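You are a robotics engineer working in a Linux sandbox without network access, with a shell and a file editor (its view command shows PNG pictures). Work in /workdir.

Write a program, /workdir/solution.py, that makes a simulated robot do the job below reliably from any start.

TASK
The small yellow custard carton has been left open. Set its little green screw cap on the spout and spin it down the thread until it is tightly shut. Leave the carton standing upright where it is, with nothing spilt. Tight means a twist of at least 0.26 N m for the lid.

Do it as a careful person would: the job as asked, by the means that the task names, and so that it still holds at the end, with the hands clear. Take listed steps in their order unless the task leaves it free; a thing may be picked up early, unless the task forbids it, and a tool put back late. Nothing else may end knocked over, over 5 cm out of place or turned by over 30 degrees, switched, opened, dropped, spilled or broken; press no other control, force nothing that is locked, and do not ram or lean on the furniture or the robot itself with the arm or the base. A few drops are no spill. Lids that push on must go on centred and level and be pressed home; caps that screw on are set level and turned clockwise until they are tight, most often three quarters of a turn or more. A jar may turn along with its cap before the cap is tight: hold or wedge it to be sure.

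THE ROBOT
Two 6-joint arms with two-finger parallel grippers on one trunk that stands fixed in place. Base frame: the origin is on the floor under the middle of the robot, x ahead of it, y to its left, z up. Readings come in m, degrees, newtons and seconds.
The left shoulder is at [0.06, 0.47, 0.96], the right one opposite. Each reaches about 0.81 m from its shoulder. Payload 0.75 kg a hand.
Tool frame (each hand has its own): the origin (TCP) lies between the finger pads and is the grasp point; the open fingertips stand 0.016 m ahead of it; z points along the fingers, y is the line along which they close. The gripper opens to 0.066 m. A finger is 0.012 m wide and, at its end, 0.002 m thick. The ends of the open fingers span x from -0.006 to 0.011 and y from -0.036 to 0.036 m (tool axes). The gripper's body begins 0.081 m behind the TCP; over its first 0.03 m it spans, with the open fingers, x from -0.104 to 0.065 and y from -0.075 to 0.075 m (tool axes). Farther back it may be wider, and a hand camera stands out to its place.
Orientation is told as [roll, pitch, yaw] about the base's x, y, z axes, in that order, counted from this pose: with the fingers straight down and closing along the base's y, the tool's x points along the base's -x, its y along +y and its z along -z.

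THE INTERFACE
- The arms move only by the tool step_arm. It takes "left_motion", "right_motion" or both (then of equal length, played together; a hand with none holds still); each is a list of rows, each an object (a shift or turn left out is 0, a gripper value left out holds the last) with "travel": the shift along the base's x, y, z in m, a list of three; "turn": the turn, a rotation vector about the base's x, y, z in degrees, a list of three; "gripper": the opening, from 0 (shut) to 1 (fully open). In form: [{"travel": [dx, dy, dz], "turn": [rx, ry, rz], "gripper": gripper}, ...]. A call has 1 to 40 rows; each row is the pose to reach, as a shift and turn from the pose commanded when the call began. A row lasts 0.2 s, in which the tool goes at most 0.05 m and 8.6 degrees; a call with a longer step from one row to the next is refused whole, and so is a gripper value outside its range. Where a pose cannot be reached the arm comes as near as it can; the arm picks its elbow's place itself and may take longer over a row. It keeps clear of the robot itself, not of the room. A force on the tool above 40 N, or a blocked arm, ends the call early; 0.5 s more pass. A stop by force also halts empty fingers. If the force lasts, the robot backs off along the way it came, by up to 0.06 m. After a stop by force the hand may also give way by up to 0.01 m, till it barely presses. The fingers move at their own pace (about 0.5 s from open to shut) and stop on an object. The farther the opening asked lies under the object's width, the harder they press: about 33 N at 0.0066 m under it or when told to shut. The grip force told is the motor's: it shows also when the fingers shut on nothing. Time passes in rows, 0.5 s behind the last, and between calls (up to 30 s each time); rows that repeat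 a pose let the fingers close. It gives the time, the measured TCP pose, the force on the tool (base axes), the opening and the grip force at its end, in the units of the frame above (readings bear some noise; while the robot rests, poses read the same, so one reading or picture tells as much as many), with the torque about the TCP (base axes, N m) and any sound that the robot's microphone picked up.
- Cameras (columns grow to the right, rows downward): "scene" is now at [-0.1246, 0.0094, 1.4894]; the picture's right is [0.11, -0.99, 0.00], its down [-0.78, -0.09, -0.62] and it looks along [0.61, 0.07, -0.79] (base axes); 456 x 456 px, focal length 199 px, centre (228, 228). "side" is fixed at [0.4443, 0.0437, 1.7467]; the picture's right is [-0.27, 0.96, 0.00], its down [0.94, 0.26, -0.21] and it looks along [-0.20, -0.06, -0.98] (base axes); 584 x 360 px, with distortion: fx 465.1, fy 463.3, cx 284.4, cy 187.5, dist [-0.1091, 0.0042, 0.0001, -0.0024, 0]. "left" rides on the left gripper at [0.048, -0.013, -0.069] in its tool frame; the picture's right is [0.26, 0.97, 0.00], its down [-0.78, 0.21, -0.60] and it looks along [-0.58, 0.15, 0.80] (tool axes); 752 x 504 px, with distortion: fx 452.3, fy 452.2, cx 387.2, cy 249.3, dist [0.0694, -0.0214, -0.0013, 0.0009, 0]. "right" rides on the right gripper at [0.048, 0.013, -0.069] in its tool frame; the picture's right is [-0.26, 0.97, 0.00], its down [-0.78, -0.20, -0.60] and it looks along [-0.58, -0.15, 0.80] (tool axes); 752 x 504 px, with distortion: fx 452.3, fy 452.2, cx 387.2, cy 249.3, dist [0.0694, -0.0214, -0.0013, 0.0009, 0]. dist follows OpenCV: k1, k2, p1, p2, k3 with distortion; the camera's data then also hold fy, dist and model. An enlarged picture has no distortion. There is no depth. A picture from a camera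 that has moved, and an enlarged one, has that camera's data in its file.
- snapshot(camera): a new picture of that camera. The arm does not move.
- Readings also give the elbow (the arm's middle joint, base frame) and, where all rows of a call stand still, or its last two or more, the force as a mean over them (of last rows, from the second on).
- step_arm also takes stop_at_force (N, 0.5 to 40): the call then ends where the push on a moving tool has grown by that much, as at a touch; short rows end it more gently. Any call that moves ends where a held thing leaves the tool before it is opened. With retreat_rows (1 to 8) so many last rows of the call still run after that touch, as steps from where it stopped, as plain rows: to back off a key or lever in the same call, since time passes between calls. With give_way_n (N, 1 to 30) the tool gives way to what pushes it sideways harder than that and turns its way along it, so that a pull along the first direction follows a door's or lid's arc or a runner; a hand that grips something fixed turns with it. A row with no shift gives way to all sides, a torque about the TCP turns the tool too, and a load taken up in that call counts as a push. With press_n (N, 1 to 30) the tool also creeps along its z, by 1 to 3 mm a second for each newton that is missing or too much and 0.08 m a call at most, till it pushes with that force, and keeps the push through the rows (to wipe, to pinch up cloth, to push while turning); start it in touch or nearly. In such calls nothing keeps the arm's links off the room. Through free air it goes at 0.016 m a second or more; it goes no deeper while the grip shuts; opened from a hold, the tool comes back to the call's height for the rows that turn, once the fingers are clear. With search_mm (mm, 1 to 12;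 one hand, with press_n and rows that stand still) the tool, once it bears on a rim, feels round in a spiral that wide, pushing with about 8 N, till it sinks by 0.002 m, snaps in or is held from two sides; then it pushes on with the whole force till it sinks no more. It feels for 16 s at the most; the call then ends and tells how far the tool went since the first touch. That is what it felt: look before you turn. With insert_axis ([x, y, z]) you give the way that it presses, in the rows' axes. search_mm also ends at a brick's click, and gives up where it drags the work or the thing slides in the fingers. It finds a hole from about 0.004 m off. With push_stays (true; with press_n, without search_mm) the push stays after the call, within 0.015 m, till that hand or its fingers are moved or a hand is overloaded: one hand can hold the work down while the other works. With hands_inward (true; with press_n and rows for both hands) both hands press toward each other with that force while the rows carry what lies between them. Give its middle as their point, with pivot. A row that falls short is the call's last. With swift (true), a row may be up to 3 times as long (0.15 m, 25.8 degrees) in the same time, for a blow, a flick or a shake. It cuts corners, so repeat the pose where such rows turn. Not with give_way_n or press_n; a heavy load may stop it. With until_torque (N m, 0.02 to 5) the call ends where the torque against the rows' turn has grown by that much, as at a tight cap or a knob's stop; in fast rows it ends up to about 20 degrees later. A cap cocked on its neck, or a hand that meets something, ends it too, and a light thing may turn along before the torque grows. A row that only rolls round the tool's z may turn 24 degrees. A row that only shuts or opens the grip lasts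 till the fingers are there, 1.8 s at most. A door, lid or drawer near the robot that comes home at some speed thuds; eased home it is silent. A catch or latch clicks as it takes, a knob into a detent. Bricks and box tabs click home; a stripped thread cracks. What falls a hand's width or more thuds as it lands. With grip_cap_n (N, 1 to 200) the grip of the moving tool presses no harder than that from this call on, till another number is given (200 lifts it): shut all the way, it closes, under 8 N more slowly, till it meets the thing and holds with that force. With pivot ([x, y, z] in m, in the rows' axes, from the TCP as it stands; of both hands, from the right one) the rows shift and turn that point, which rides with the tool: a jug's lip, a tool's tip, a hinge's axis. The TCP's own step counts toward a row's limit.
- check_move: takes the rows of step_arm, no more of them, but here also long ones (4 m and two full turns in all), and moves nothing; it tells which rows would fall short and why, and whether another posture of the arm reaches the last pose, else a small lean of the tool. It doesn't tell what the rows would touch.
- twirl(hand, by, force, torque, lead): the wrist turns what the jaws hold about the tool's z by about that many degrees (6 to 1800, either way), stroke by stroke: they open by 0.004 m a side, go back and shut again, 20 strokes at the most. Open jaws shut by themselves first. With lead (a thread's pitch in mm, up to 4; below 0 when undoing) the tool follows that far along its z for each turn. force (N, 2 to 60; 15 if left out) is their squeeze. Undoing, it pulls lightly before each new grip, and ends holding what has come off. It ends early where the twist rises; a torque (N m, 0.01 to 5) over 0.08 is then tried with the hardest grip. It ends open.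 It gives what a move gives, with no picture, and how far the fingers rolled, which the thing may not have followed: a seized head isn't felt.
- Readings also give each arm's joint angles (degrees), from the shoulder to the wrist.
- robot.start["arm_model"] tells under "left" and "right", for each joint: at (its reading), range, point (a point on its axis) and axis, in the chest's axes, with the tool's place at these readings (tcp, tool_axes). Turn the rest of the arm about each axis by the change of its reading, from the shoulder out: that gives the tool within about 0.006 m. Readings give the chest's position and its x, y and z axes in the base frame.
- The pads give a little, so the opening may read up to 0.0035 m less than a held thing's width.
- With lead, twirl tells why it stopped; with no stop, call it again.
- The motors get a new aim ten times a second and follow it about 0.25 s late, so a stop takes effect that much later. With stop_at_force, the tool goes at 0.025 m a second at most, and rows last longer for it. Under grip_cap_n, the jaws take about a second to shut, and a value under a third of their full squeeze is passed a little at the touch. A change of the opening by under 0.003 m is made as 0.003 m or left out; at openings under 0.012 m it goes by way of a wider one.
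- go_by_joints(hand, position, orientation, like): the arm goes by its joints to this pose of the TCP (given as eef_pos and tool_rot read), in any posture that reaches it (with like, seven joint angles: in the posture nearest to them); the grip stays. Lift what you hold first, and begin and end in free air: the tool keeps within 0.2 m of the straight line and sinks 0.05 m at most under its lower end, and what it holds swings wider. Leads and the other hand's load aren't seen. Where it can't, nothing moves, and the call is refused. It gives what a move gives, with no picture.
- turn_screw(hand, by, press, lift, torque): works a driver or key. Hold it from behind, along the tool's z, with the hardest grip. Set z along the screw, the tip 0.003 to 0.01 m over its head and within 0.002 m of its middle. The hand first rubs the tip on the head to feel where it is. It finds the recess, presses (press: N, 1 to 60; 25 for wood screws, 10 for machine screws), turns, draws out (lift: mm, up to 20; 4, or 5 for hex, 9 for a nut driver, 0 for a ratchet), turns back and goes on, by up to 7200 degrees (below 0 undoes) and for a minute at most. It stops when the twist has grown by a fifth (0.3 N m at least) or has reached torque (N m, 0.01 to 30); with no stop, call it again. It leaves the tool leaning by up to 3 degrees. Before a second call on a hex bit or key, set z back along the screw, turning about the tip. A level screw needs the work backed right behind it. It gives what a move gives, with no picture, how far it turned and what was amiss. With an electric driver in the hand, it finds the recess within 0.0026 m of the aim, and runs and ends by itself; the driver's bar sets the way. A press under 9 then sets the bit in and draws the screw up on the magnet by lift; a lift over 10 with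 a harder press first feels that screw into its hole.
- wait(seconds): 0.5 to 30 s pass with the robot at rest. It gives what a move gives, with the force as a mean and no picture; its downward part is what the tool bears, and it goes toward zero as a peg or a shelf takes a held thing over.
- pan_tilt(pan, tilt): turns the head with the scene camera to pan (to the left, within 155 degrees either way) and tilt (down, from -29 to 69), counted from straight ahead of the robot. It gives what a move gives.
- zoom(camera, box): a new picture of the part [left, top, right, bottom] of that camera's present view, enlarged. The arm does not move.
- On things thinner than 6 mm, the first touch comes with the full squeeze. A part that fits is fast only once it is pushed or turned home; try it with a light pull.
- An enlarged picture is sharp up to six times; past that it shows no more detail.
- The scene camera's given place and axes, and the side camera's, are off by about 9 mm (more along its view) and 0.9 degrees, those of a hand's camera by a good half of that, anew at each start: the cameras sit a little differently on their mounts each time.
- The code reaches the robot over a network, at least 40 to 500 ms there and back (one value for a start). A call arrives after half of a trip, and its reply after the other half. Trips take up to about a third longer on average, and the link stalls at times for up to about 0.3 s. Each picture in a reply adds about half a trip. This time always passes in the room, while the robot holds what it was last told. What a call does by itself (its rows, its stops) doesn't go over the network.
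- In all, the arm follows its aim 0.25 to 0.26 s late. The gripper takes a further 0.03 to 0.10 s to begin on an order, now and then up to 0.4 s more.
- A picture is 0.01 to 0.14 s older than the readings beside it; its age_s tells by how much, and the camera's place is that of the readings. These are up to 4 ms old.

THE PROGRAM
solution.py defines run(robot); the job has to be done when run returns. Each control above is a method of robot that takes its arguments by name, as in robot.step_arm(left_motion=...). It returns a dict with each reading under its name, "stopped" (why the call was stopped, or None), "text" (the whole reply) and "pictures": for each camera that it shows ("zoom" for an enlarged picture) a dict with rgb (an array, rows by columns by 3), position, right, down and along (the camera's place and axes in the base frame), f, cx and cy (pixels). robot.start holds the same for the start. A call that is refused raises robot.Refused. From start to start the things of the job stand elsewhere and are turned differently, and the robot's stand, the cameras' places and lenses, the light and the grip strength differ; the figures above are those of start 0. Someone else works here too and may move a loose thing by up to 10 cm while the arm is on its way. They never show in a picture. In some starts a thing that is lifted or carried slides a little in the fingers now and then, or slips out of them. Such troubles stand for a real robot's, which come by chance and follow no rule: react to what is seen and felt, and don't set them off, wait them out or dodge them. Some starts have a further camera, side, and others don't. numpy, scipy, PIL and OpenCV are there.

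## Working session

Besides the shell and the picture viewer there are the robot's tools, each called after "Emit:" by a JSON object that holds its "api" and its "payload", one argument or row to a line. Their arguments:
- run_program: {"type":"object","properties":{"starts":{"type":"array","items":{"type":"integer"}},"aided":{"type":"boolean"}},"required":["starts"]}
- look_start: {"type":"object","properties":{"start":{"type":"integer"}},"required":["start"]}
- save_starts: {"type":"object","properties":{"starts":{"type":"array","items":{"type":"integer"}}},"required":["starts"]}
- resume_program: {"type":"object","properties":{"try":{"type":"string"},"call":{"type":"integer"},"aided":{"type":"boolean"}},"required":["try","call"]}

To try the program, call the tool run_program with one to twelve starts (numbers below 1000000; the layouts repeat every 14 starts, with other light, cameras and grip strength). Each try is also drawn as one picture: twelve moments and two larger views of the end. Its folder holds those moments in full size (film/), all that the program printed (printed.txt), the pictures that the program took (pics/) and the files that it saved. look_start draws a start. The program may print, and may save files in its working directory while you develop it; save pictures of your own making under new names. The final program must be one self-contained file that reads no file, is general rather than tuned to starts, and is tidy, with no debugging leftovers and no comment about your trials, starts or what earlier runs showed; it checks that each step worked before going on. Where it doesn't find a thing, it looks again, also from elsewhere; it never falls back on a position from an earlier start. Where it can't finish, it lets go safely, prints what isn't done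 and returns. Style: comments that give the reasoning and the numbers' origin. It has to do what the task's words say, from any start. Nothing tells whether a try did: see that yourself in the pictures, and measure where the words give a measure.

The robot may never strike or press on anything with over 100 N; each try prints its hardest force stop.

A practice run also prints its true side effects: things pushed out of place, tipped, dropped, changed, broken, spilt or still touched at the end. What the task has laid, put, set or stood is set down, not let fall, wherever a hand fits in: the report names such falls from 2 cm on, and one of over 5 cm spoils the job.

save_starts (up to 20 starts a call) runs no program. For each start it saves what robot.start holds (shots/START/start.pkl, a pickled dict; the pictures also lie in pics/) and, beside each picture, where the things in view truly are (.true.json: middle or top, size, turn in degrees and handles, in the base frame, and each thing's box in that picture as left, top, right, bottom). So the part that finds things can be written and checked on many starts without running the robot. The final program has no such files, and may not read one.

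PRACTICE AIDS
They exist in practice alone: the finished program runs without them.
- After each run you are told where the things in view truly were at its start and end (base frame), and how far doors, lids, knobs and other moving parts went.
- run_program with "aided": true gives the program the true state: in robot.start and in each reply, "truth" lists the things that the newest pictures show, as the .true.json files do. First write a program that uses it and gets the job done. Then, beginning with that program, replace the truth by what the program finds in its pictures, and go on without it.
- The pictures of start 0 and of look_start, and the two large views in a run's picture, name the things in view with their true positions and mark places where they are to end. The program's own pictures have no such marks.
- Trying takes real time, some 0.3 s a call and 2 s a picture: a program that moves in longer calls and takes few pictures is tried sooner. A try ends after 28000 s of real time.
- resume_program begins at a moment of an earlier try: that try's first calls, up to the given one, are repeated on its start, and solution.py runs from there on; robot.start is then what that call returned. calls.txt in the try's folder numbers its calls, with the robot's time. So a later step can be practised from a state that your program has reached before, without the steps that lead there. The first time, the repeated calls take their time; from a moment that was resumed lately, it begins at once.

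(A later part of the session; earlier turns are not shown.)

```bash
cd /workdir && cat src/2_arm.py
```

```text
# ---------------------------------------------------------------- arms

JOINTS = [0, 1, 3, 4, 5, 6]  # the third of the seven readings belongs to a fixed joint
UPPER_ARM, FOREARM, WRIST = 0.306, 0.300, 0.200  # link lengths in the arm model
# The joints are springs with dry friction. From the readings of slow free moves: the degrees
# that a joint trails its aim per N m, and the N m that friction takes forward and backward.
GIVE = np.radians([0.25, 0.45, 0.25, 1.4, 0.7, 0.0])
FRICTION = np.array([[0.43, 1.8, 1.5, 0.09, 0.33, 0.0], [0.43, 3.1, 2.0, 0.09, 0.33, 0.0]])
FULL_GAP = 0.066
# The pads slip round the cap at 0.017 N m for each newton of grip. So this grip is a clutch that
# lets through 0.45 N m, and a grip of only 20 N still gives a third more than is asked for.
GRIP = 27
CLOSE_UP = np.array([400, 268])  # pixels of a hand's picture that hold the cap and the carton's top


def line(start, end, step, turn_step):
    """Poses from start (left out) to end, at most step and turn_step apart."""
    shift, turned = end[0] - start[0], turn_vector(end[1] @ start[1].T)
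    count = int(np.ceil(max(norm(shift) / step, norm(turned) / turn_step, 1)))
    return [(start[0] + shift * s, turn(turned * s) @ start[1])
            for s in np.arange(1, count + 1) / count]


def box_about(pixel, size, whole):
    corner = np.clip(pixel - size / 2, 0, whole - size).astype(int)
    return [*corner.tolist(), *(corner + size).tolist()]


class Arm:
    """An arm with its camera. Its readings are some millimetres and degrees off, but camera
    and fingers are off alike, so what it sees from close by is where it has to go."""

    def __init__(self, robot, hand):
        self.robot, self.hand, self.side = robot, hand, 1 if hand == 'left' else -1
        model, chest = robot.start['arm_model'][hand], np.array(robot.start['chest position'])
        self.zero_angles = np.radians(model['at'])[JOINTS]
        self.zero_place = chest + model['tcp']
        self.zero_axes = Rotation.from_matrix(np.transpose(model['tool_axes'])).as_matrix()
        self.pivots = chest + np.array(model['point'])[JOINTS]
        self.hinges = [unit(model['axis'][joint]) for joint in JOINTS]
        self.shoulder = self.pivots[1]
        self.other = self.mount = None
        self.lags = FRICTION * GIVE
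        self.camera_error, self.calibration = np.zeros(3), 0.0
        self.sense(robot.start)
        self.aim = self.angles + self.efforts * GIVE

    @property
    def pose(self):
        return self.place, self.axes

    def forward(self, angles):
        """The tool's place and axes at these joint angles, and its Jacobian."""
        R, shift, hinges, pivots = np.eye(3), np.zeros(3), [], []
        for hinge, pivot, angle in zip(self.hinges, self.pivots, angles - self.zero_angles):
            hinges.append(R @ hinge)
            pivots.append(R @ pivot + shift)
            joint = turn(hinge * np.degrees(angle))
            shift, R = shift + R @ (pivot - joint @ pivot), R @ joint
        place = R @ self.zero_place + shift
        jacobian = np.c_[np.cross(hinges, place - np.array(pivots)), hinges].T
        return place, R @ self.zero_axes, jacobian

    def inverse(self, place, axes, angles):
        for _ in range(50):
            at, R, jacobian = self.forward(angles)
            miss = np.r_[place - at, np.radians(turn_vector(axes @ R.T))]
            if np.abs(miss).max() < 1e-6:
                break
            step = np.linalg.solve(jacobian.T @ jacobian + 1e-6 * np.eye(6), jacobian.T @ miss)
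            angles = angles + step * min(1, 0.3 / np.abs(step).max())
        return angles

    def sense(self, reply):
        def reading(name):
            return np.array(reply[f'{self.hand}_{name}'], float)

        self.place, self.gap = reading('eef_pos'), float(reading('finger_gap'))
        turned = Rotation.from_euler('xyz', reading('tool_rot'), degrees=True)
        self.axes = turned.as_matrix() @ FINGERS_DOWN
        self.angles = self.inverse(*self.pose, np.radians(reading('joint angles'))[JOINTS])
        # The force told comes from the arm's three motors and the torque from the wrist's three.
        jacobian, force = self.forward(self.angles)[2], reading('wrist_force')
        load = np.r_[force, np.cross(-WRIST * self.axes[:, 2], force)]
        self.torque = reading('wrist_torque')
        self.efforts = -np.r_[(jacobian.T @ load)[:3], (jacobian[3:].T @ self.torque)[3:]]

    def call(self, control, aim=None, doubt=1.0, **arguments):
        """Run a control that moves this arm, and keep track of the joint angles it aims at.

        The aim that was meant gives way to the one that is felt by a share of doubt. Near a
        straight wrist, though, the force told is off by 10 N and more.
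        """
        reply = control(**arguments)
        self.sense(reply)
        self.other.sense(reply)
        felt = self.angles + self.efforts * GIVE
        doubt *= np.interp(abs(np.degrees(self.angles[4])), [10, 25], [0, 1])
        self.aim = felt if aim is None or reply['stopped'] else aim + doubt * (felt - aim)
        if reply['stopped']:
            raise Trouble(f"the {self.hand} arm was stopped: {reply['stopped']}")

    def step(self, rows, **options):
        self.call(self.robot.step_arm, **{f'{self.hand}_motion': rows}, **options)

    def follow(self, path, opening=None, push=None, rest=1, **options):
        """Go through these poses, aiming each joint ahead by its friction and its share of push (N).

        Without a push, a joint that sticks keeps the effort that it has built up that way.
        """
        angles = goal = self.angles
        built_up, way = self.aim - self.angles, np.zeros(6)
        aims = [self.forward(self.aim)[:2]]
        for pose in path:
            angles = self.inverse(*pose, angles)
            moves = np.abs(angles - goal) > np.radians(0.06)  # about 0.5 mm at the tool
            way, goal = np.where(moves, np.sign(angles - goal), way), np.where(moves, angles, goal)
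            lag = np.where(way > 0, *self.lags)
            if push is None:
                lead = way * np.maximum(lag, way * built_up)
            else:
                lead = way * lag + GIVE * (self.forward(angles)[2][:3].T @ push)
            aims += line(aims[-1], self.forward(goal + lead)[:2], 0.045, 8.0)
        grip = {} if opening is None else {'gripper': opening}
        rows = [{'travel': (place - aims[0][0]).tolist(),
                 'turn': turn_vector(axes @ aims[0][1].T).tolist(), **grip}
                for place, axes in aims[1:] + aims[-1:] * rest]
        # Over a long way the model's small errors add up, and the felt aim is the better one.
        short = np.abs(goal - self.angles).max() < 0.1
        self.step(rows, aim=goal + lead, doubt=0.4 if short else 1.0, **options)
        if short and push is None:  # friction varies with the load, so overshoots are learnt from
            overshoot = way * (self.angles - goal) * (lag > way * built_up)
            self.lags = np.clip(self.lags - 0.2 * overshoot * [way > 0, way < 0],
                                0.6 * FRICTION * GIVE, 1.3 * FRICTION * GIVE)

    def move(self, place, axes, step=0.025, opening=None, push=None):
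        path = line(self.pose, (place, axes), step, 5.0)
        for first in range(0, len(path), 28):
            self.follow(path[first:first + 28], opening, push)
        if norm(place - self.place) > 0.025 or norm(turn_vector(axes @ self.axes.T)) > 8:
            raise Trouble(f'the {self.hand} arm fell short of its goal')

    def settle(self, place, axes, tolerance, step=0.008):
        """Move, and go on correcting what friction leaves."""
        for _ in range(6):
            self.move(place, axes, step)
            if norm((place - self.place) * [1, 1, 0.75]) < tolerance:
                return

    def grip(self, opening, force=GRIP):
        """Work the fingers where the hand is, taking all strain out of the arm."""
        self.follow([self.pose], opening, rest=5, grip_cap_n=force)

    def press(self, direction):
        """Creep along direction, by 2 cm at the most, until the hand bears on something lightly."""
        self.step([{}] * 6, press_n=3, insert_axis=direction.tolist())

    def go_by_joints(self, place, axes):
        """Go to a pose for which the wrist may have to bend the other way, sparing the forearm
        a half turn."""
        angles = wrap(np.degrees(self.inverse(place, axes, self.angles)))
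        if abs(angles[3]) > 90:
            angles = wrap(angles * [1, 1, 1, 1, -1, 1] + [0, 0, 0, 180, 0, 180])
        orientation = Rotation.from_matrix(axes @ FINGERS_DOWN).as_euler('xyz', degrees=True)
        self.call(self.robot.go_by_joints, hand=self.hand, position=place.tolist(),
                  orientation=orientation.tolist(), like=np.insert(angles, 2, 0).tolist())

    def snapshot(self):
        picture = self.robot.snapshot(camera=self.hand)['pictures'][self.hand]
        view = View(picture, -self.axes @ self.camera_error)
        view.hide_fingers(*self.pose, self.gap)
        return view

    def look(self, point):
        """An enlarged view about this point."""
        pixel = self.mount.project((point - self.place) @ self.axes)
        box = box_about(pixel, CLOSE_UP, self.mount.size)
        view = View(self.robot.zoom(camera=self.hand, box=box)['pictures']['zoom'],
                    -self.axes @ self.camera_error)
        view.hide_fingers(*self.pose, self.gap)
        return view

    def calibrate(self):
        """Find how the camera really sits, from where it sees the open fingertips.
        Of several calls, the one with the best fit counts."""
        view = View(self.robot.snapshot(camera=self.hand)['pictures'][self.hand])
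        outline = finger_outline(self.gap)
        rough = view.search(outline, *self.pose, 0.02, 0.02, 0.4)
        fingers = view.refine(outline, rough.place, rough.axes, slack=0.5)
        if fingers.quality > self.calibration:
            self.calibration, self.mount = fingers.quality, view
            self.camera_error = (fingers.place + fingers.axes @ TIP - self.place) @ self.axes - TIP
            view.eye, view.axes = (view.eye - self.place) @ self.axes, view.axes @ self.axes
```

```bash
cd /workdir && cat src/3_plan.py
```

```text
# ---------------------------------------------------------------- planning

COUNTER = 0.89  # height of the counter's top
RIM_HEIGHT = COUNTER + CARTON_HEIGHT
TRAVEL_HEIGHT = RIM_HEIGHT + 0.055  # here a leaning hand and its cap pass 3 cm over the spout
# Boxes (middle, half sizes, axes) to keep out of: the shelf overhead, the row of things under it.
FURNITURE = [(np.array([0.75, 0.0, 1.32]), np.array([0.2, 1.0, 0.1]), np.eye(3)),
             (np.array([0.82, 0.0, COUNTER]), np.array([0.2, 1.0, 0.085]), np.eye(3))]
# The hand as balls (x, y, z, radius): its rail, bracket, camera and wrist, and one finger.
HAND_BALLS = np.array([(0, y, -0.092, 0.026) for y in (-0.052, -0.026, 0, 0.026, 0.052)]
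                      + [(-0.045, 0, -0.105, 0.024), (-0.078, 0, -0.11, 0.032),
                         (0.055, 0, -0.078, 0.032), (0, 0, -0.14, 0.04), (0, 0, -0.2, 0.04)])
FINGER_BALLS = np.array([(0.003, 0.002, 0.01, 0.007), (0.002, 0.005, -0.004, 0.011),
                         (0, 0.009, -0.025, 0.016), (0, 0.015, -0.055, 0.024)])
CAP_OPENING = 0.7  # leaves 1 cm on either side of the cap
STANDOFF = 0.05  # from this far back the camera sees a thing that is 2 cm out of its place
HOVER = 0.012  # this far over their grasp, the fingertips clear the cap
# Room is the least margin that a pose leaves. AMPLE covers the head camera's error.
AMPLE, TIGHT_ROOM = 0.03, 0.012

# The cap keeps its lean in the fingers. Under 30 degrees the camera sees too little of its
# wall to seat it; over 45 the camera would touch the counter, and under -25 the hand's bracket.
LEANS, LEAST_LEAN = (35, 40, 30, 45), -25
# A fallen cap may have to be taken otherwise, even by its open end, and be put right first.
OTHER_LEANS = (15, 0, -20, -45, 220, 215, 210, 225, 135)

Grasp = namedtuple('Grasp', 'room heading lean')
Stroke = namedtuple('Stroke', 'first last lean')


def standing(place, yaw=0.0):
    return Fit(1.0, np.asarray(place, float), upright(UP, yaw))


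def on_counter(cap):
    return cap.place[2] < RIM_HEIGHT - 0.04


def backed_off(pose, distance=STANDOFF):
    return pose[0] - distance * pose[1][:, 2], pose[1]


def cap_grasp(cap, heading, lean, rise=0.0):
    """The tool's pose astride the cap, the fingertips' lowest corner 2 mm over its rim.

    The tips reach 4 mm past its axis, for on their very ends the cap slips at half the twist.
    To rise, the hand backs off along the fingers, which keeps the cap in its picture.
    With 180 added to the lean, the fingers come from the cap's open end.
    """
    if lean > 90:
        cap, lean = Fit(1.0, cap.place + CAP_HEIGHT * cap.axis, upright(-cap.axis)), lean - 180
    axes, slant = orient(heading, lean, cap.axis), np.radians(lean)
    tip = 0.004 * np.sign(lean) * level(heading) + (0.002 + TIP_HALF * abs(np.sin(slant))) * UP
    place = cap.place + upright(cap.axis) @ tip - axes @ TIP
    return backed_off((place, axes), rise / np.cos(slant))


def carton_grasp(carton, heading, back=0.0):
    """The tool's pose astride the carton's width, all but level, 3 cm under its top.

    That is as high as the fingers fit under the other hand, and the camera clears the counter.
    Farther back the hand points down more, to see more of the carton.
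    """
    place = upright(carton.axis) @ (-0.033 * UP - (0.024 + back) * level(heading))
    return carton.place + place, orient(heading, 88 - 110 * back, carton.axis)


def balls(pose, opening=CAP_OPENING):
    finger = FINGER_BALLS + [0, opening * FULL_GAP / 2, 0, 0]
    found = np.r_[HAND_BALLS, finger, finger * [1, -1, 1, 1]]
    return np.c_[pose[0] + found[:, :3] @ pose[1].T, found[:, 3]]


def room(arm, poses, carton=None, other_hand=None):
    """The least margin of these poses: to things, to the ends of reach, to a straight wrist."""
    boxes = list(FURNITURE)
    if carton:
        boxes.append((carton.place + CARTON_MIDDLE, CARTON_HALF + [0.002, 0.002, 0.011], carton.axes))
    margins = []
    for place, axes in poses:
        out = place - WRIST * axes[:, 2] - arm.shoulder
        span = norm(out)
        cosine = (span ** 2 + FOREARM ** 2 - UPPER_ARM ** 2) / (2 * span * FOREARM)
        slope = np.arcsin(out[2] / span) - np.arccos(min(cosine, 1.0))
        bend = angle_between(np.cos(slope) * level(heading_of(out)) + np.sin(slope) * UP, axes[:, 2])
        # Within 2.5 cm of full stretch, or 8 degrees of a straight wrist, small moves get coarse.
        margins += [2 * (0.582 - span), span - 0.2, 0.002 * (bend - 6)]
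        hand = balls((place, axes))
        for middle, half, box_axes in boxes:
            outside = np.maximum(np.abs((hand[:, :3] - middle) @ box_axes) - half, 0)
            margins.append((norm(outside, axis=1) - hand[:, 3]).min())
        if other_hand is not None:
            apart = norm(hand[:, None, :3] - other_hand[:, :3], axis=2)
            margins.append((apart - hand[:, 3:] - other_hand[:, 3]).min())
    return min(margins)


def headings(arm, place, step):
    """The headings from which an arm may come at a place, the straightest first."""
    return heading_of(place - arm.shoulder) + np.array(sorted(range(-90, 91, step), key=abs))


def way_out(pose):
    """Poses along the way from a grasp back and up to the travelling height."""
    near = backed_off(pose)
    above = np.r_[near[0][:2], max(near[0][2], TRAVEL_HEIGHT)], near[1]
    return [pose, near] + line(near, above, 0.04, 90)


def plan_grasp(arm, cap, lean, carton=None):
    """The straightest way to hold the cap at this place that leaves ample room, or else the most.

    However the cap lies, the fingers close level and the hand stays off the counter; the limits
    allow for 7 degrees of error in the cap's axis.
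    """
    best = Grasp(-1.0, 0.0, lean)
    for heading in headings(arm, cap.place, 10):
        pose = cap_grasp(cap, heading, lean)
        x, y, z = -pose[1][2]
        if abs(y) < 0.13 and LEAST_LEAN - 1 < heading_of([z, x]) < (52 if on_counter(cap) else 80):
            found = min(room(arm, way_out(pose), carton if on_counter(cap) else None), AMPLE)
            if found > best.room:
                best = Grasp(found, heading, lean)
            if found == AMPLE:
                break
    return best


def plan_put(arm, goal, lean, carton):
    """The way to put down a cap that is held at this lean. It may land tilted by 20 degrees."""
    return plan_grasp(arm, goal, max(wrap(lean, 180), LEAST_LEAN), carton)


def plan_handover(giver, lean):
    """Where the giver holds a cap by its open end, and how the other hand takes the closed one.

    The pairs of fingers cross at right angles. Here all joints are far from their limits, and
    the hands are over the carton and short of the shelf.
    """
    cap = Fit(1.0, np.array([0.41, 0.0, 1.17]), turn(60 * level(90 - 75 * giver.side)))
    heading = 135 * giver.side + (0 if lean > 180 else 180)
    return cap, cap_grasp(cap, heading, lean), Grasp(AMPLE, -15 * giver.side, LEANS[0])


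def plan_carry(arms, cap, goal, carton, leans=LEANS):
    """The arm and grasp that take the cap to the goal with the most room, and that room."""
    plans = []
    for arm in sorted(arms, key=lambda arm: norm(goal.place - arm.shoulder)):
        for lean in leans:
            pick = plan_grasp(arm, cap, lean, carton)
            last_arm, last_lean = (arm.other, LEANS[0]) if lean > 90 else (arm, lean)
            plans.append((min(pick.room, plan_put(last_arm, goal, last_lean, carton).room), arm, pick))
            if plans[-1][0] == AMPLE:
                return plans[-1]
    return max(plans, key=lambda plan: plan[0])


def plan_views(arms, cap, carton):
    """The arm, and two poses from which it sees the cap from 40 degrees apart."""
    plans = []
    for arm in arms:
        for heading in headings(arm, cap.place, 10):
            poses = [backed_off(cap_grasp(cap, heading + aside, LEANS[0]), STANDOFF + 0.01)
                     for aside in (-20, 0, 20)]
            found = room(arm, [way for pose in poses for way in way_out(pose)],
                         carton if on_counter(cap) else None)
            plans.append((min(found, AMPLE), arm, poses[::2]))
    found, arm, poses = max(plans, key=lambda plan: plan[0])
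    if found < 0.005:
        raise Trouble('there is no room to look at the cap')
    return arm, poses


def plan_stroke(arm, carton, other_hand=None):
    """The longest clockwise arc about the capped spout, up to 70 degrees, at a low lean."""
    cap = standing(carton.place - SEATED * UP)
    fan = np.sort(headings(arm, cap.place, 5))[::-1]
    best, best_score = None, 0.0
    for lean in (35, 45, 55, 65):
        rooms = [room(arm, way_out(cap_grasp(cap, heading, lean)), other_hand=other_hand)
                 for heading in fan]
        for first in range(len(fan)):
            for last in range(first + 6, min(first + 15, len(fan))):
                least = min(*rooms[first:last + 1], AMPLE)
                skew = abs(fan[first] + fan[last] - fan[0] - fan[-1]) / 2
                score = fan[first] - fan[last] + 1500 * least - 0.7 * (lean - 35) - 0.05 * skew
                if least >= TIGHT_ROOM and score > best_score:
                    best, best_score = Stroke(fan[first], fan[last], lean), score
    return best


def plan_hold(holder, turner, carton):
    """The heading from which the holder can take the carton and leave room for strokes, or None.

    The fingers span only the carton's width; they square it up if it is 10 degrees askew.
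    """
    straight = heading_of(carton.place - holder.shoulder)
    along = wrap(carton.yaw - straight, 180)
    for askew in (0, 5, 10):
        heading = straight + along - np.sign(along) * askew
        poses = [carton_grasp(carton, heading, back) for back in (0, 0.05, 0.11)]
        if room(holder, poses) >= TIGHT_ROOM:
            stroke = plan_stroke(turner, carton, balls(poses[0], 1.0))
            if stroke and stroke.first - stroke.last >= 45:
                return heading
    return None
```

```bash
cd /workdir && cat src/4_job.py
```

```text
# ---------------------------------------------------------------- the job

# A fit is believed from this quality on, which lies between what true and false fits reach.
# Less of the white spout shows than of the cap.
SURE, SURE_SPOUT, SURE_LOOSE = 0.5, 0.45, 0.6
# The pictures tell the cap's depth to 0.5 mm.
ON_THREAD, SNUG = SEATED - 0.0012, DOWN - 0.0007
TIGHT = 0.26  # N m


def in_work_area(place):
    return 0.25 < place[0] < 0.72 and abs(place[1]) < 0.5


def holds_cap(arm):
    return abs(arm.gap - 2 * CAP_RADIUS) < 0.004


class Job:
    def __init__(self, robot):
        self.robot = robot
        left, right = self.arms = [Arm(robot, 'left'), Arm(robot, 'right')]
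        left.other, right.other = right, left
        self.carton = self.cap = None  # as the last survey found them
        self.carrier = self.held = self.lean = None  # the arm with the loose cap, and how it has it
        self.turner = self.holder = None  # the arms that are at the cap and at the carton
        self.capped, self.depth, self.yaw = None, 0.0, 0.0  # as the turning hand last saw them
        self.home = None  # the carton before any stroke, as that hand saw it
        self.drag = 0.35  # N m: the least twist read in a stroke, which is the wrist's own friction
        self.troubled = self.seated = self.tight = False

    # ------------------------------------------------------------ getting about

    def travel(self, arm, pose, opening=None):
        """Go to a pose by way of the free air over the carton."""
        self.rise(arm)
        arm.move(np.r_[pose[0][:2], max(pose[0][2], TRAVEL_HEIGHT)], pose[1], opening=opening)
        if pose[0][2] < TRAVEL_HEIGHT:
            self.check_carton_stayed()
            arm.move(*pose)

    def rise(self, arm):
        if arm.place[2] < TRAVEL_HEIGHT - 0.015 or norm(arm.place - arm.other.place) < 0.1:
            arm.move(*backed_off(arm.pose), step=0.012)
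        if arm.place[2] < TRAVEL_HEIGHT - 0.015:
            arm.move(np.r_[arm.place[:2], TRAVEL_HEIGHT], arm.axes)

    def park(self, arm, heading=-20):
        """Wait at the side, out of the head camera's way. The cap stays over the counter."""
        x, y = (0.4, 0.3) if arm is self.carrier else (0.3, 0.42)
        pose = np.array([x, y * arm.side, 1.12]), orient(heading * arm.side, 25)
        if arm is self.holder:
            arm.grip(1.0)
            arm.move(*backed_off(arm.pose, 0.06), step=0.012)
            arm.move(arm.place - 0.08 * arm.axes[:, 2] + 0.08 * UP, arm.axes)
            arm.go_by_joints(*pose)
            self.holder = None
        elif norm(pose[0] - arm.place) > 0.02 or norm(turn_vector(pose[1] @ arm.axes.T)) > 5:
            if arm is not self.carrier and arm.gap < 0.04:
                arm.grip(CAP_OPENING)
            self.rise(arm)
            arm.move(*pose, step=0.03)

    def clear_away(self):
        self.turner = None
        for arm in sorted(self.arms, key=lambda arm: arm in (self.holder, self.carrier)):
            self.park(arm)

    def get_ready(self):
        self.clear_away()
        for arm in self.arms:
            for heading in (-20, -65, 5, -45):
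                if arm.calibration < 0.8:  # against a dark background the fit is poorer
                    self.park(arm, heading)
                    arm.calibrate()
            if arm.calibration < SURE:
                raise Trouble(f'the {arm.hand} camera does not show its fingers')

    # ------------------------------------------------------------ finding things

    def overview(self, camera):
        return View(self.robot.snapshot(camera=camera)['pictures'][camera])

    def overviews(self):
        """Cameras to search with, each time from another point of view."""
        yield 'scene'
        if 'side' in self.robot.start['pictures']:
            yield 'side'
        self.robot.pan_tilt(pan=0, tilt=45)
        yield 'scene'
        for arm in self.arms:  # from the sides, the hands see behind the carton
            for heading in (-55, -80):
                arm.move(np.array([0.42, 0.3 * arm.side, 1.11]), orient(heading * arm.side, 15))
                yield arm.hand
            self.park(arm)

    def enlarged(self, camera, view, place):
        """A view of the 28 cm about a place."""
        size = np.minimum(np.full(2, int(280 * view.pixels_per_mm(place))), view.size)
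        box = box_about(view.project(place), size, view.size)
        return View(self.robot.zoom(camera=camera, box=box)['pictures']['zoom'])

    def find_carton(self, camera, view):
        tried = []
        for pixel, _ in view.patches(YELLOW):
            middle = view.at_height(pixel, RIM_HEIGHT - 0.04)
            untried = all(norm(middle - other) > 0.06 for other in tried)
            if in_work_area(middle) and untried and len(tried) < 3:
                tried.append(middle)
                close = self.enlarged(camera, view, middle)
                fit = close.locate_carton(middle + 0.04 * UP, 0.06)
                if fit.quality > SURE:  # at this range, height tells distance better than size
                    return standing(close.at_height(close.project(fit.place), RIM_HEIGHT), fit.yaw)
        return None

    def find_cap(self, view):
        for pixel, area in view.patches(GREEN):
            height = RIM_HEIGHT - DOWN  # it may be on the carton
            if norm((view.at_height(pixel, height) - self.carton.place)[:2]) > 0.04:
                height = COUNTER
            place = view.at_height(pixel, height + CAP_HEIGHT / 2)
            if in_work_area(place) and area < (50 * view.pixels_per_mm(place)) ** 2:
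                return standing(place - CAP_HEIGHT / 2 * UP)
        return None

    def survey(self, with_cap):
        self.clear_away()
        self.carton = self.cap = None
        for camera in self.overviews():
            view = self.overview(camera)
            self.carton = self.carton or self.find_carton(camera, view)
            if self.carton and with_cap:
                self.cap = self.find_cap(view)
            if self.carton and (self.cap or not with_cap):
                return
        raise Trouble('the cap is not in sight' if self.carton else 'the carton is not in sight')

    def check_carton_stayed(self):
        """The arm may hide the carton, but whatever shows of it must be in the old place."""
        view, shifts, areas = self.overview('scene'), [], []
        for pixel, area in view.patches(YELLOW):
            shift = min(norm((view.at_height(pixel, height) - self.carton.place)[:2])
                        for height in np.linspace(COUNTER, RIM_HEIGHT, 8))
            if shift < 0.2:
                shifts.append(shift)
                areas.append(area)
        if shifts and np.average(shifts, weights=areas) > norm(CARTON_HALF[:2]) + 0.003:
            raise Trouble('the carton has been moved')

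    def looks(self, arm, point, reach):
        """A hand's views of a point, each with how far round it to search.

        Its picture ends 2 cm under the fingers' line, which a step back mends; a held cap may
        hide the point, which a step up mends.
        """
        yield arm.look(point), reach
        place, axes = arm.pose
        carton = self.carton if on_counter(standing(point)) else None
        for back, up in ((0.015, 0.0), (0.03, 0.0), (0.0, 0.015)):
            pose = place + back * axes @ level(0) * 0.8 - back * 0.6 * axes[:, 2] + up * UP, axes
            if room(arm, [pose], carton) > 0.005:
                arm.settle(*pose, 0.003)
            yield arm.look(point), reach + 0.012

    # ------------------------------------------------------------ setting the cap on

    def see_cap(self, arm, guess, reach):
        for view, reach in self.looks(arm, guess.place, reach):
            cap = view.locate(cap_outline, guess.place, guess.axis, reach)
            if cap.quality > SURE:
                return cap
        raise Trouble('the cap is not where it was')

    def inspect_cap(self):
        """Find how the cap lies, for it may have fallen. Its outline fits as well when it is
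        mirrored in the line of sight, so it takes two views."""
        arm, poses = plan_views(self.arms, self.cap, self.carton)
        self.travel(arm, poses[0], CAP_OPENING)
        for pose in poses:
            arm.settle(*pose, 0.003, step=0.012)
            middle = self.cap.place + CAP_HEIGHT / 2 * UP
            for view, reach in self.looks(arm, middle, 0.035):
                fits = view.cap_poses(middle, reach)
                if max(map(quality_of, fits)) > SURE_LOOSE:
                    break
            if pose is poses[0]:
                first_fits = fits
        pairs = [(first.quality + second.quality, second) for first in first_fits for second in fits
                 if angle_between(first.axis, second.axis) < 12]
        quality, cap = max(pairs, key=lambda pair: pair[0], default=(0.0, None))
        self.park(arm)
        if quality < 2 * SURE_LOOSE:
            raise Trouble('it does not show how the cap lies')
        self.cap = cap

    def take_cap(self, arm, cap, heading, lean):
        """From hovering, get the fingers round the cap to within 2 mm, and shut them."""
        for _ in range(5):
            arm.settle(*cap_grasp(cap, heading, lean), 0.0013)
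            cap = cap._replace(place=self.see_cap(arm, cap, 0.008).place)
            if norm(cap_grasp(cap, heading, lean)[0] - arm.place) < 0.002:
                arm.grip(0.0)
                if holds_cap(arm):
                    return cap
                break
        raise Trouble('the fingers do not get hold of the cap')

    def carried(self):
        """The place and axis of the cap in the fingers."""
        place, axes = self.carrier.pose
        return place + axes @ self.held[0], axes @ self.held[1]

    def note_held(self, cap):
        self.held = (cap.place - self.carrier.place) @ self.carrier.axes, cap.axis @ self.carrier.axes

    def see_held(self, view, slack=5.0):
        """The cap in the fingers, where it may have slid, or tipped by some degrees of slack."""
        if not holds_cap(self.carrier):
            raise Trouble('the cap is not in the fingers')
        cap = view.locate(cap_outline, *self.carried(), 0.008, slack)
        if cap.quality < SURE:
            raise Trouble('the cap does not show clearly in the fingers')
        self.note_held(cap)
        return cap

    def cap_has_slid(self):
        """Whether the fingertips, which took the middle of the cap's wall, are near its end."""
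        return abs((TIP - self.held[0]) @ self.held[1] - CAP_HEIGHT / 2) > 0.004

    def pick(self, arm, grasp):
        """Take the cap from where it lies, or from the other hand."""
        _, heading, lean = grasp
        self.travel(arm, backed_off(cap_grasp(self.cap, heading, lean)), CAP_OPENING)
        cap = self.see_cap(arm, self.cap, 0.035)
        arm.settle(*cap_grasp(cap, heading, lean, HOVER), 0.003, step=0.012)
        cap = self.take_cap(arm, self.see_cap(arm, cap, 0.012), heading, lean)
        giver, self.carrier, self.lean = self.carrier, arm, lean
        self.note_held(cap)
        if giver:
            self.park(giver)
        else:
            arm.move(arm.place + 0.015 * UP, arm.axes, step=0.008)
        self.see_held(arm.look(self.carried()[0]))
        if self.cap_has_slid():
            self.set_down()
            raise Trouble('the cap has slid in the fingers')

    def hand_over(self):
        giver = self.carrier
        self.cap, pose, grasp = plan_handover(giver, self.lean)
        self.park(giver)
        giver.move(giver.place + 0.05 * UP, giver.axes)
        giver.settle(*pose, 0.005, step=0.025)
        self.cap = self.cap._replace(place=self.carried()[0])
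        self.pick(giver.other, grasp)

    def carrying_pose(self, goal, rise, heading=None):
        """The tool's pose that has the held cap square over goal."""
        axes = self.carrier.axes if heading is None else orient(heading, self.lean)
        axes = swing(axes @ self.held[1], goal.axis) @ axes
        return goal.place + rise * goal.axis - axes @ self.held[0], axes

    def free_spots(self):
        """Places on the counter before and beside the carton, 4 cm or more from its edge."""
        spots = [np.r_[self.carton.place[:2], COUNTER] + distance * level(heading)
                 for distance in (0.14, 0.18) for heading in (180, 210, 150, 240, 120, 270, 90)]
        return [standing(spot) for spot in spots if spot[0] > 0.345 and abs(spot[1]) < 0.25]

    def set_down(self, spot=None):
        """Put the cap on the counter, at this spot or else where there is most room."""
        arm = self.carrier
        puts = [(plan_put(arm, spot, self.lean, self.carton), spot)
                for spot in ([spot] if spot else self.free_spots())]
        (_, heading, lean), spot = max(puts, key=lambda put: put[0].room)
        axes = orient(heading, lean)
        place = spot.place + 0.02 * UP - axes @ (self.held[0] + CAP_HEIGHT / 2 * self.held[1])
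        self.travel(arm, backed_off((place, axes), 0.03))
        arm.settle(place, axes, 0.003, step=0.012)
        for _ in range(2):
            arm.press(-UP)
        arm.grip(CAP_OPENING)
        self.carrier = None

    def free_hands(self):
        if self.carrier and holds_cap(self.carrier):
            self.survey(with_cap=False)
            self.set_down()
        self.carrier = None

    def shift_cap(self, margin):
        """Stand the cap on a spot from which it gets to the spout with more margin, if any."""
        spots = self.free_spots()
        onward = [plan_carry(self.arms, spot, self.carton, self.carton)[0] for spot in spots]
        for leans in (LEANS, OTHER_LEANS):
            plans = [plan_carry(self.arms, self.cap, spot, self.carton, leans) for spot in spots]
            margins = np.minimum(onward, [plan[0] for plan in plans])
            if margins.max() > max(margin, 0) + 0.005:
                self.pick(*plans[margins.argmax()][1:])
                if self.lean > 90:
                    self.hand_over()
                self.set_down(spots[margins.argmax()])
                self.survey(with_cap=True)
                return
            if margin >= 0.005:
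                return

    def fetch_cap(self):
        margin = plan_carry(self.arms, self.cap, self.carton, self.carton)[0]
        if margin < 0.02:  # the carton is in the way of the arm that reaches the spout, or it has fallen
            self.shift_cap(margin)
        margin, arm, grasp = plan_carry(self.arms, self.cap, self.carton, self.carton)
        if margin < 0.005:
            raise Trouble('no arm can take the cap to the spout')
        self.pick(arm, grasp)

    def see_spout(self, guess, reach, slack=5.0):
        for view, reach in self.looks(self.carrier, (guess.place + self.carried()[0]) / 2, reach):
            view.hide_cap(self.see_held(view, slack))
            spout = view.locate(spout_outline, guess.place, guess.axis, reach)
            if spout.quality > SURE_SPOUT:
                return spout
        raise Trouble('the spout is not where it was')

    def seat_cap(self):
        """The cap has under 1 mm of play on the spout, less than the arm's scatter. So it is
        aimed at the middle again and again, sliding lightly on the rim, till it sinks."""
        arm, spout = self.carrier, self.carton
        heading = plan_grasp(arm, spout, self.lean).heading
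        self.travel(arm, backed_off(self.carrying_pose(spout, 0.0, heading)))
        spout = self.see_spout(spout, 0.035)
        if self.cap_has_slid():
            self.set_down()
            raise Trouble('the cap has slid in the fingers')
        arm.move(*self.carrying_pose(spout, 0.016), step=0.012)
        for _ in range(5):
            spout = self.see_spout(spout, 0.012)
            arm.settle(*self.carrying_pose(spout, 0.007), 0.0015)
            spout = self.see_spout(spout, 0.008, 0.2)  # this close, it misleads about the cap's tilt
            arm.settle(*self.carrying_pose(spout, 0.003), 0.001)
            seat = self.carrying_pose(spout, -SEATED)
            for _ in range(6):
                arm.move(*seat, step=0.002, push=-1.0 * spout.axis)
                sunk = (arm.place - seat[0]) @ spout.axis < 0.001
                if sunk:
                    break
            # A cap that has caught the thread would lift the carton, so in doubt it is let go.
            place, axis = self.carried()
            cap, depth = arm.look(place).locate_capped(place, axis, 0.006)
            if depth > ON_THREAD if cap.quality > SURE else sunk:
                arm.grip(CAP_OPENING)
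                self.carrier, self.turner, self.capped = None, arm, spout._replace(place=place)
                self.hover(heading, self.lean)
                return
            arm.move(arm.place + 0.012 * spout.axis, arm.axes, step=0.004)
        raise Trouble('the cap does not go onto the spout')

    def cap_is_on(self):
        """Whether the cap that the survey found sits on the thread already."""
        if on_counter(self.cap) or angle_between(self.cap.axis, UP) > 12:
            return False
        with suppress(Trouble):
            self.come_to_cap()
            if self.depth > ON_THREAD:
                return True
        self.survey(with_cap=True)
        return False

    def put_cap_on(self):
        self.free_hands()
        self.survey(with_cap=True)
        if self.troubled:
            self.inspect_cap()
        if not self.cap_is_on():
            self.fetch_cap()
            self.seat_cap()
        if self.depth < ON_THREAD:
            raise Trouble('the cap did not stay level on the spout')
        self.seated = True
        print(f'The cap sits {1e3 * self.depth:.1f} mm deep on the spout.')

    # ------------------------------------------------------------ screwing it down

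    def hover(self, heading, lean):
        """Bring the open fingers over the cap from this side, and measure cap and carton."""
        arm, guess = self.turner, self.capped
        low = (cap_grasp(guess, heading, lean, HOVER)[0] - arm.place) @ guess.axis
        if low > 0.005:
            arm.move(arm.place + low * guess.axis, arm.axes, step=0.006)
        for rise in (HOVER, HOVER, HOVER + 0.006, HOVER - 0.003):
            arm.settle(*cap_grasp(guess, heading, lean, rise), 0.004)
            view = arm.look(guess.place)
            cap, depth = view.locate_capped(guess.place, guess.axis, 0.014)
            if cap.quality > SURE:
                view.hide_cap(cap)
                yaw = view.carton_yaw(cap.place + depth * cap.axis, cap.axis)
                self.yaw += wrap(yaw - self.yaw, 180)
                self.capped, self.depth = cap, depth
                return cap
            guess = self.see_cap(arm, guess, 0.02)  # the spout may be cut off by the picture's edge
        raise Trouble('the cap does not show on the spout')

    def bearing(self):
        """The turning hand's heading and lean."""
        fingers = self.turner.axes[:, 2] @ upright(self.capped.axis)
        return np.array([heading_of(fingers), angle_between(fingers, -UP)])

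    def hover_round(self, heading, lean):
        """Hover round the cap to this side. Gives the cap as seen on the way, turned to each heading.

        The arm's error changes by up to 0.4 mm a degree, so it looks every 25 degrees or so.
        """
        start = self.bearing()
        count = max(1, int(np.ceil((np.abs([heading, lean] - start).max() - 5) / 22)))
        seen = [(self.capped.place, upright(self.capped.axis, start[0]))]
        for bearing in np.linspace(start, [heading, lean], count + 1)[1:]:
            cap = self.hover(*bearing)
            seen.append((cap.place, upright(cap.axis, bearing[0])))
        return seen

    def carton_seen(self):
        return standing([*self.capped.place[:2], RIM_HEIGHT], self.yaw)

    def nearer_arm(self):
        return min(self.arms, key=lambda arm: norm(self.carton.place - arm.shoulder))

    def come_to_cap(self):
        """Bring the nearer arm over the capped spout that the last survey found."""
        self.turner, self.capped = self.nearer_arm(), self.carton
        lean = self.next_stroke().lean
        heading = plan_grasp(self.turner, self.capped, lean).heading
        self.travel(self.turner, backed_off(cap_grasp(self.capped, heading, lean)), CAP_OPENING)
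        self.capped = self.see_cap(self.turner, self.capped, 0.035)
        self.hover(heading, lean)

    def be_at_cap(self):
        if self.turner is not self.nearer_arm():
            before = self.carton_seen()
            self.survey(with_cap=False)
            self.come_to_cap()
            now = self.carton_seen()
            if self.home and norm(now.place - before.place) > 0.03:  # someone else has moved it
                self.home = standing(now.place, self.home.yaw + wrap(now.yaw - before.yaw, 180))
        self.home = self.home or self.carton_seen()

    def next_stroke(self):
        carton, other_hand = self.carton_seen(), None
        if self.holder:  # the carton tells better than that arm's readings where its hand is
            heading = heading_of(self.holder.axes[:, 2])
            heading += wrap(self.yaw - heading, 180)
            other_hand = balls(carton_grasp(carton, heading), 1.0)
        stroke = plan_stroke(self.turner, carton, other_hand)
        if not stroke:
            raise Trouble('there is no room to turn the cap')
        return stroke

    def turn_cap(self, first, last, lean, press=5):
        """One stroke from heading first to heading last, pressing (N) to follow the thread.
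        Gives the twist (N m) felt at its end."""
        arm = self.turner
        if np.abs(self.bearing() - [last, lean]).max() > 5:
            self.hover_round(last, lean)
        arc = self.hover_round(first, lean)[::-1]
        cap = self.take_cap(arm, self.capped, first, lean)
        arc[0] = cap.place, arc[0][1]
        if not self.holder and self.depth > SNUG:
            # A free carton wanders as it turns. By 8 mm a stroke it can be led back without tipping.
            stray = (self.home.place - arc[-1][0]) * [1, 1, 0]
            leads = np.linspace(0, min(1, 0.008 / (norm(stray) + 1e-9)), len(arc))
            arc = [(place + lead * stray, axes) for (place, axes), lead in zip(arc, leads)]
        frames = [frame for ends in zip(arc, arc[1:]) for frame in line(*ends, 1, 4)]
        grip = (arm.place - cap.place) @ arc[0][1], arc[0][1].T @ arm.axes
        arm.follow([(place + R @ grip[0], R @ grip[1]) for place, R in frames],
                   push=-press * cap.axis, rest=2)
        twist = abs(arm.torque @ cap.axis)
        self.drag = min(self.drag, twist)
        arm.follow([arm.pose], rest=0)  # or the hand would drop as the fingers open
        arm.grip(CAP_OPENING)
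        self.capped = Fit(1.0, *arc[-1])
        self.hover(last, lean)
        return twist - self.drag

    def turn_into_reach(self):
        """The heading from which the other hand can hold the carton. Where there is none yet,
        screw on without it: once the cap is snug, the carton turns along."""
        for _ in range(10):
            carton = self.carton_seen()
            for needed in range(0, 180, 10):
                turned = standing(carton.place, carton.yaw - needed)
                heading = plan_hold(self.turner.other, self.turner, turned)
                if heading is not None:
                    break
            else:
                raise Trouble('the other hand does not reach the carton')
            if not needed:
                return heading
            first, last, lean = self.next_stroke()
            loose = 360 * max(SNUG - self.depth, 0) / PITCH
            self.turn_cap(min(first, last + loose + needed + 15), last, lean)
        raise Trouble('the carton does not turn to where it can be held')

    def hold_carton(self, heading):
        arm, carton = self.turner.other, self.carton_seen()
        other_hand = balls(carton_grasp(carton, heading), 1.0)
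        first, last, lean = plan_stroke(self.turner, carton, other_hand)
        self.hover_round(last if self.turner.side > 0 else first, lean)  # as far off as can be
        arm.grip(1.0)
        place, axes = carton_grasp(carton, heading, 0.15)
        self.holder = arm
        arm.go_by_joints(place + 0.08 * UP, axes)
        # A level hand truly lies up to 5 cm and 8 degrees from its readings, so it comes in by sight.
        for back, reach in ((0.11, 0.07), (0.05, 0.025), (0.0, 0.012)):
            for lower in (0.0, 0.008, -0.008):
                place, axes = carton_grasp(carton, heading, back)
                arm.settle(place - lower * UP, axes, 0.003, step=0.012)
                fit = arm.snapshot().locate_label(carton, reach)
                if fit.quality > SURE:
                    carton = fit
                    break
            else:
                raise Trouble('the carton does not show to the holding hand')
        place, axes = carton_grasp(carton, heading)
        arm.settle(place, axes, 0.0013)
        if norm(place - arm.place) > 0.006:
            raise Trouble('the holding hand does not get astride the carton')
        arm.grip(0.0, force=20)  # enough for twice the twist, and easy on the card
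        if abs(arm.gap - 2 * CARTON_HALF[1]) > 0.008:
            raise Trouble('the fingers missed the carton')
        self.hover(*self.bearing())  # the grip may have shifted it

    def tighten(self):
        """Turn on with the carton held until the cap is down, and the fingers slip round it.

        A snug cap has 63 degrees to go, or 108 if the picture errs; the rest is the arms' give.
        The stroke that first meets the stop may end before the full twist has built up, so
        it takes two under load.
        """
        self.be_at_cap()
        self.hold_carton(self.turn_into_reach())
        held_at, past_snug, loaded = self.yaw, 0, 0
        for _ in range(14):
            first, last, lean = self.next_stroke()
            past_snug = past_snug + first - last if self.depth > SNUG else 0
            twist = self.turn_cap(first, last, lean)
            print(f'The cap is {1e3 * self.depth:.1f} mm deep and takes a twist of {twist:.2f} N m.')
            if abs(self.yaw - held_at) > 25:
                raise Trouble('the carton turns in the fingers')
            if self.depth > SNUG and twist > TIGHT:
                loaded += 1
                if loaded >= 2 and past_snug > 125:
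                    self.tight = True
                    return
        raise Trouble('the cap does not get tight')

    def put_back(self):
        """Let go of the carton and turn it back by its cap; that takes a tenth of the cap's twist."""
        if self.holder and self.turner:
            self.park(self.holder)
        self.be_at_cap()
        for _ in range(6):
            first, last, lean = self.next_stroke()
            askew = self.home.yaw - self.yaw
            if abs(askew) < 10:  # the arm's own error makes up to 7 degrees
                return
            if askew > 0:
                self.turn_cap(max(last, first - askew), first, lean, press=0)
            else:
                self.turn_cap(first, max(last, first + askew), lean, press=0)
        raise Trouble('the carton does not turn back')

    # ------------------------------------------------------------ the whole

    def work(self):
        """Do the steps that are left."""
        if min(arm.calibration for arm in self.arms) < SURE:
            self.get_ready()
        if not self.seated:
            self.put_cap_on()
        if not self.tight:
            self.tighten()
        self.leave()

    def leave(self):
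        self.free_hands()
        if self.home:
            self.put_back()
        self.clear_away()

    def attempt(self, step, tries):
        for _ in range(tries):
            try:
                step()
                return True
            except (Trouble, self.robot.Refused) as trouble:
                print(f'Trouble: {trouble}.')
                self.troubled = True
                self.turner = None  # whatever comes next begins with a fresh look
        return False


def run(robot):
    job = Job(robot)
    if job.attempt(job.work, 8):
        print('The carton is tightly shut.')
        return
    if not job.attempt(job.leave, 1):
        job.attempt(job.clear_away, 2)
        print('Not done: things may not stand as they stood.')
    if not job.tight:
        print('Not done: the cap is', 'not known to be tight.' if job.seated else 'not on the spout.')
```

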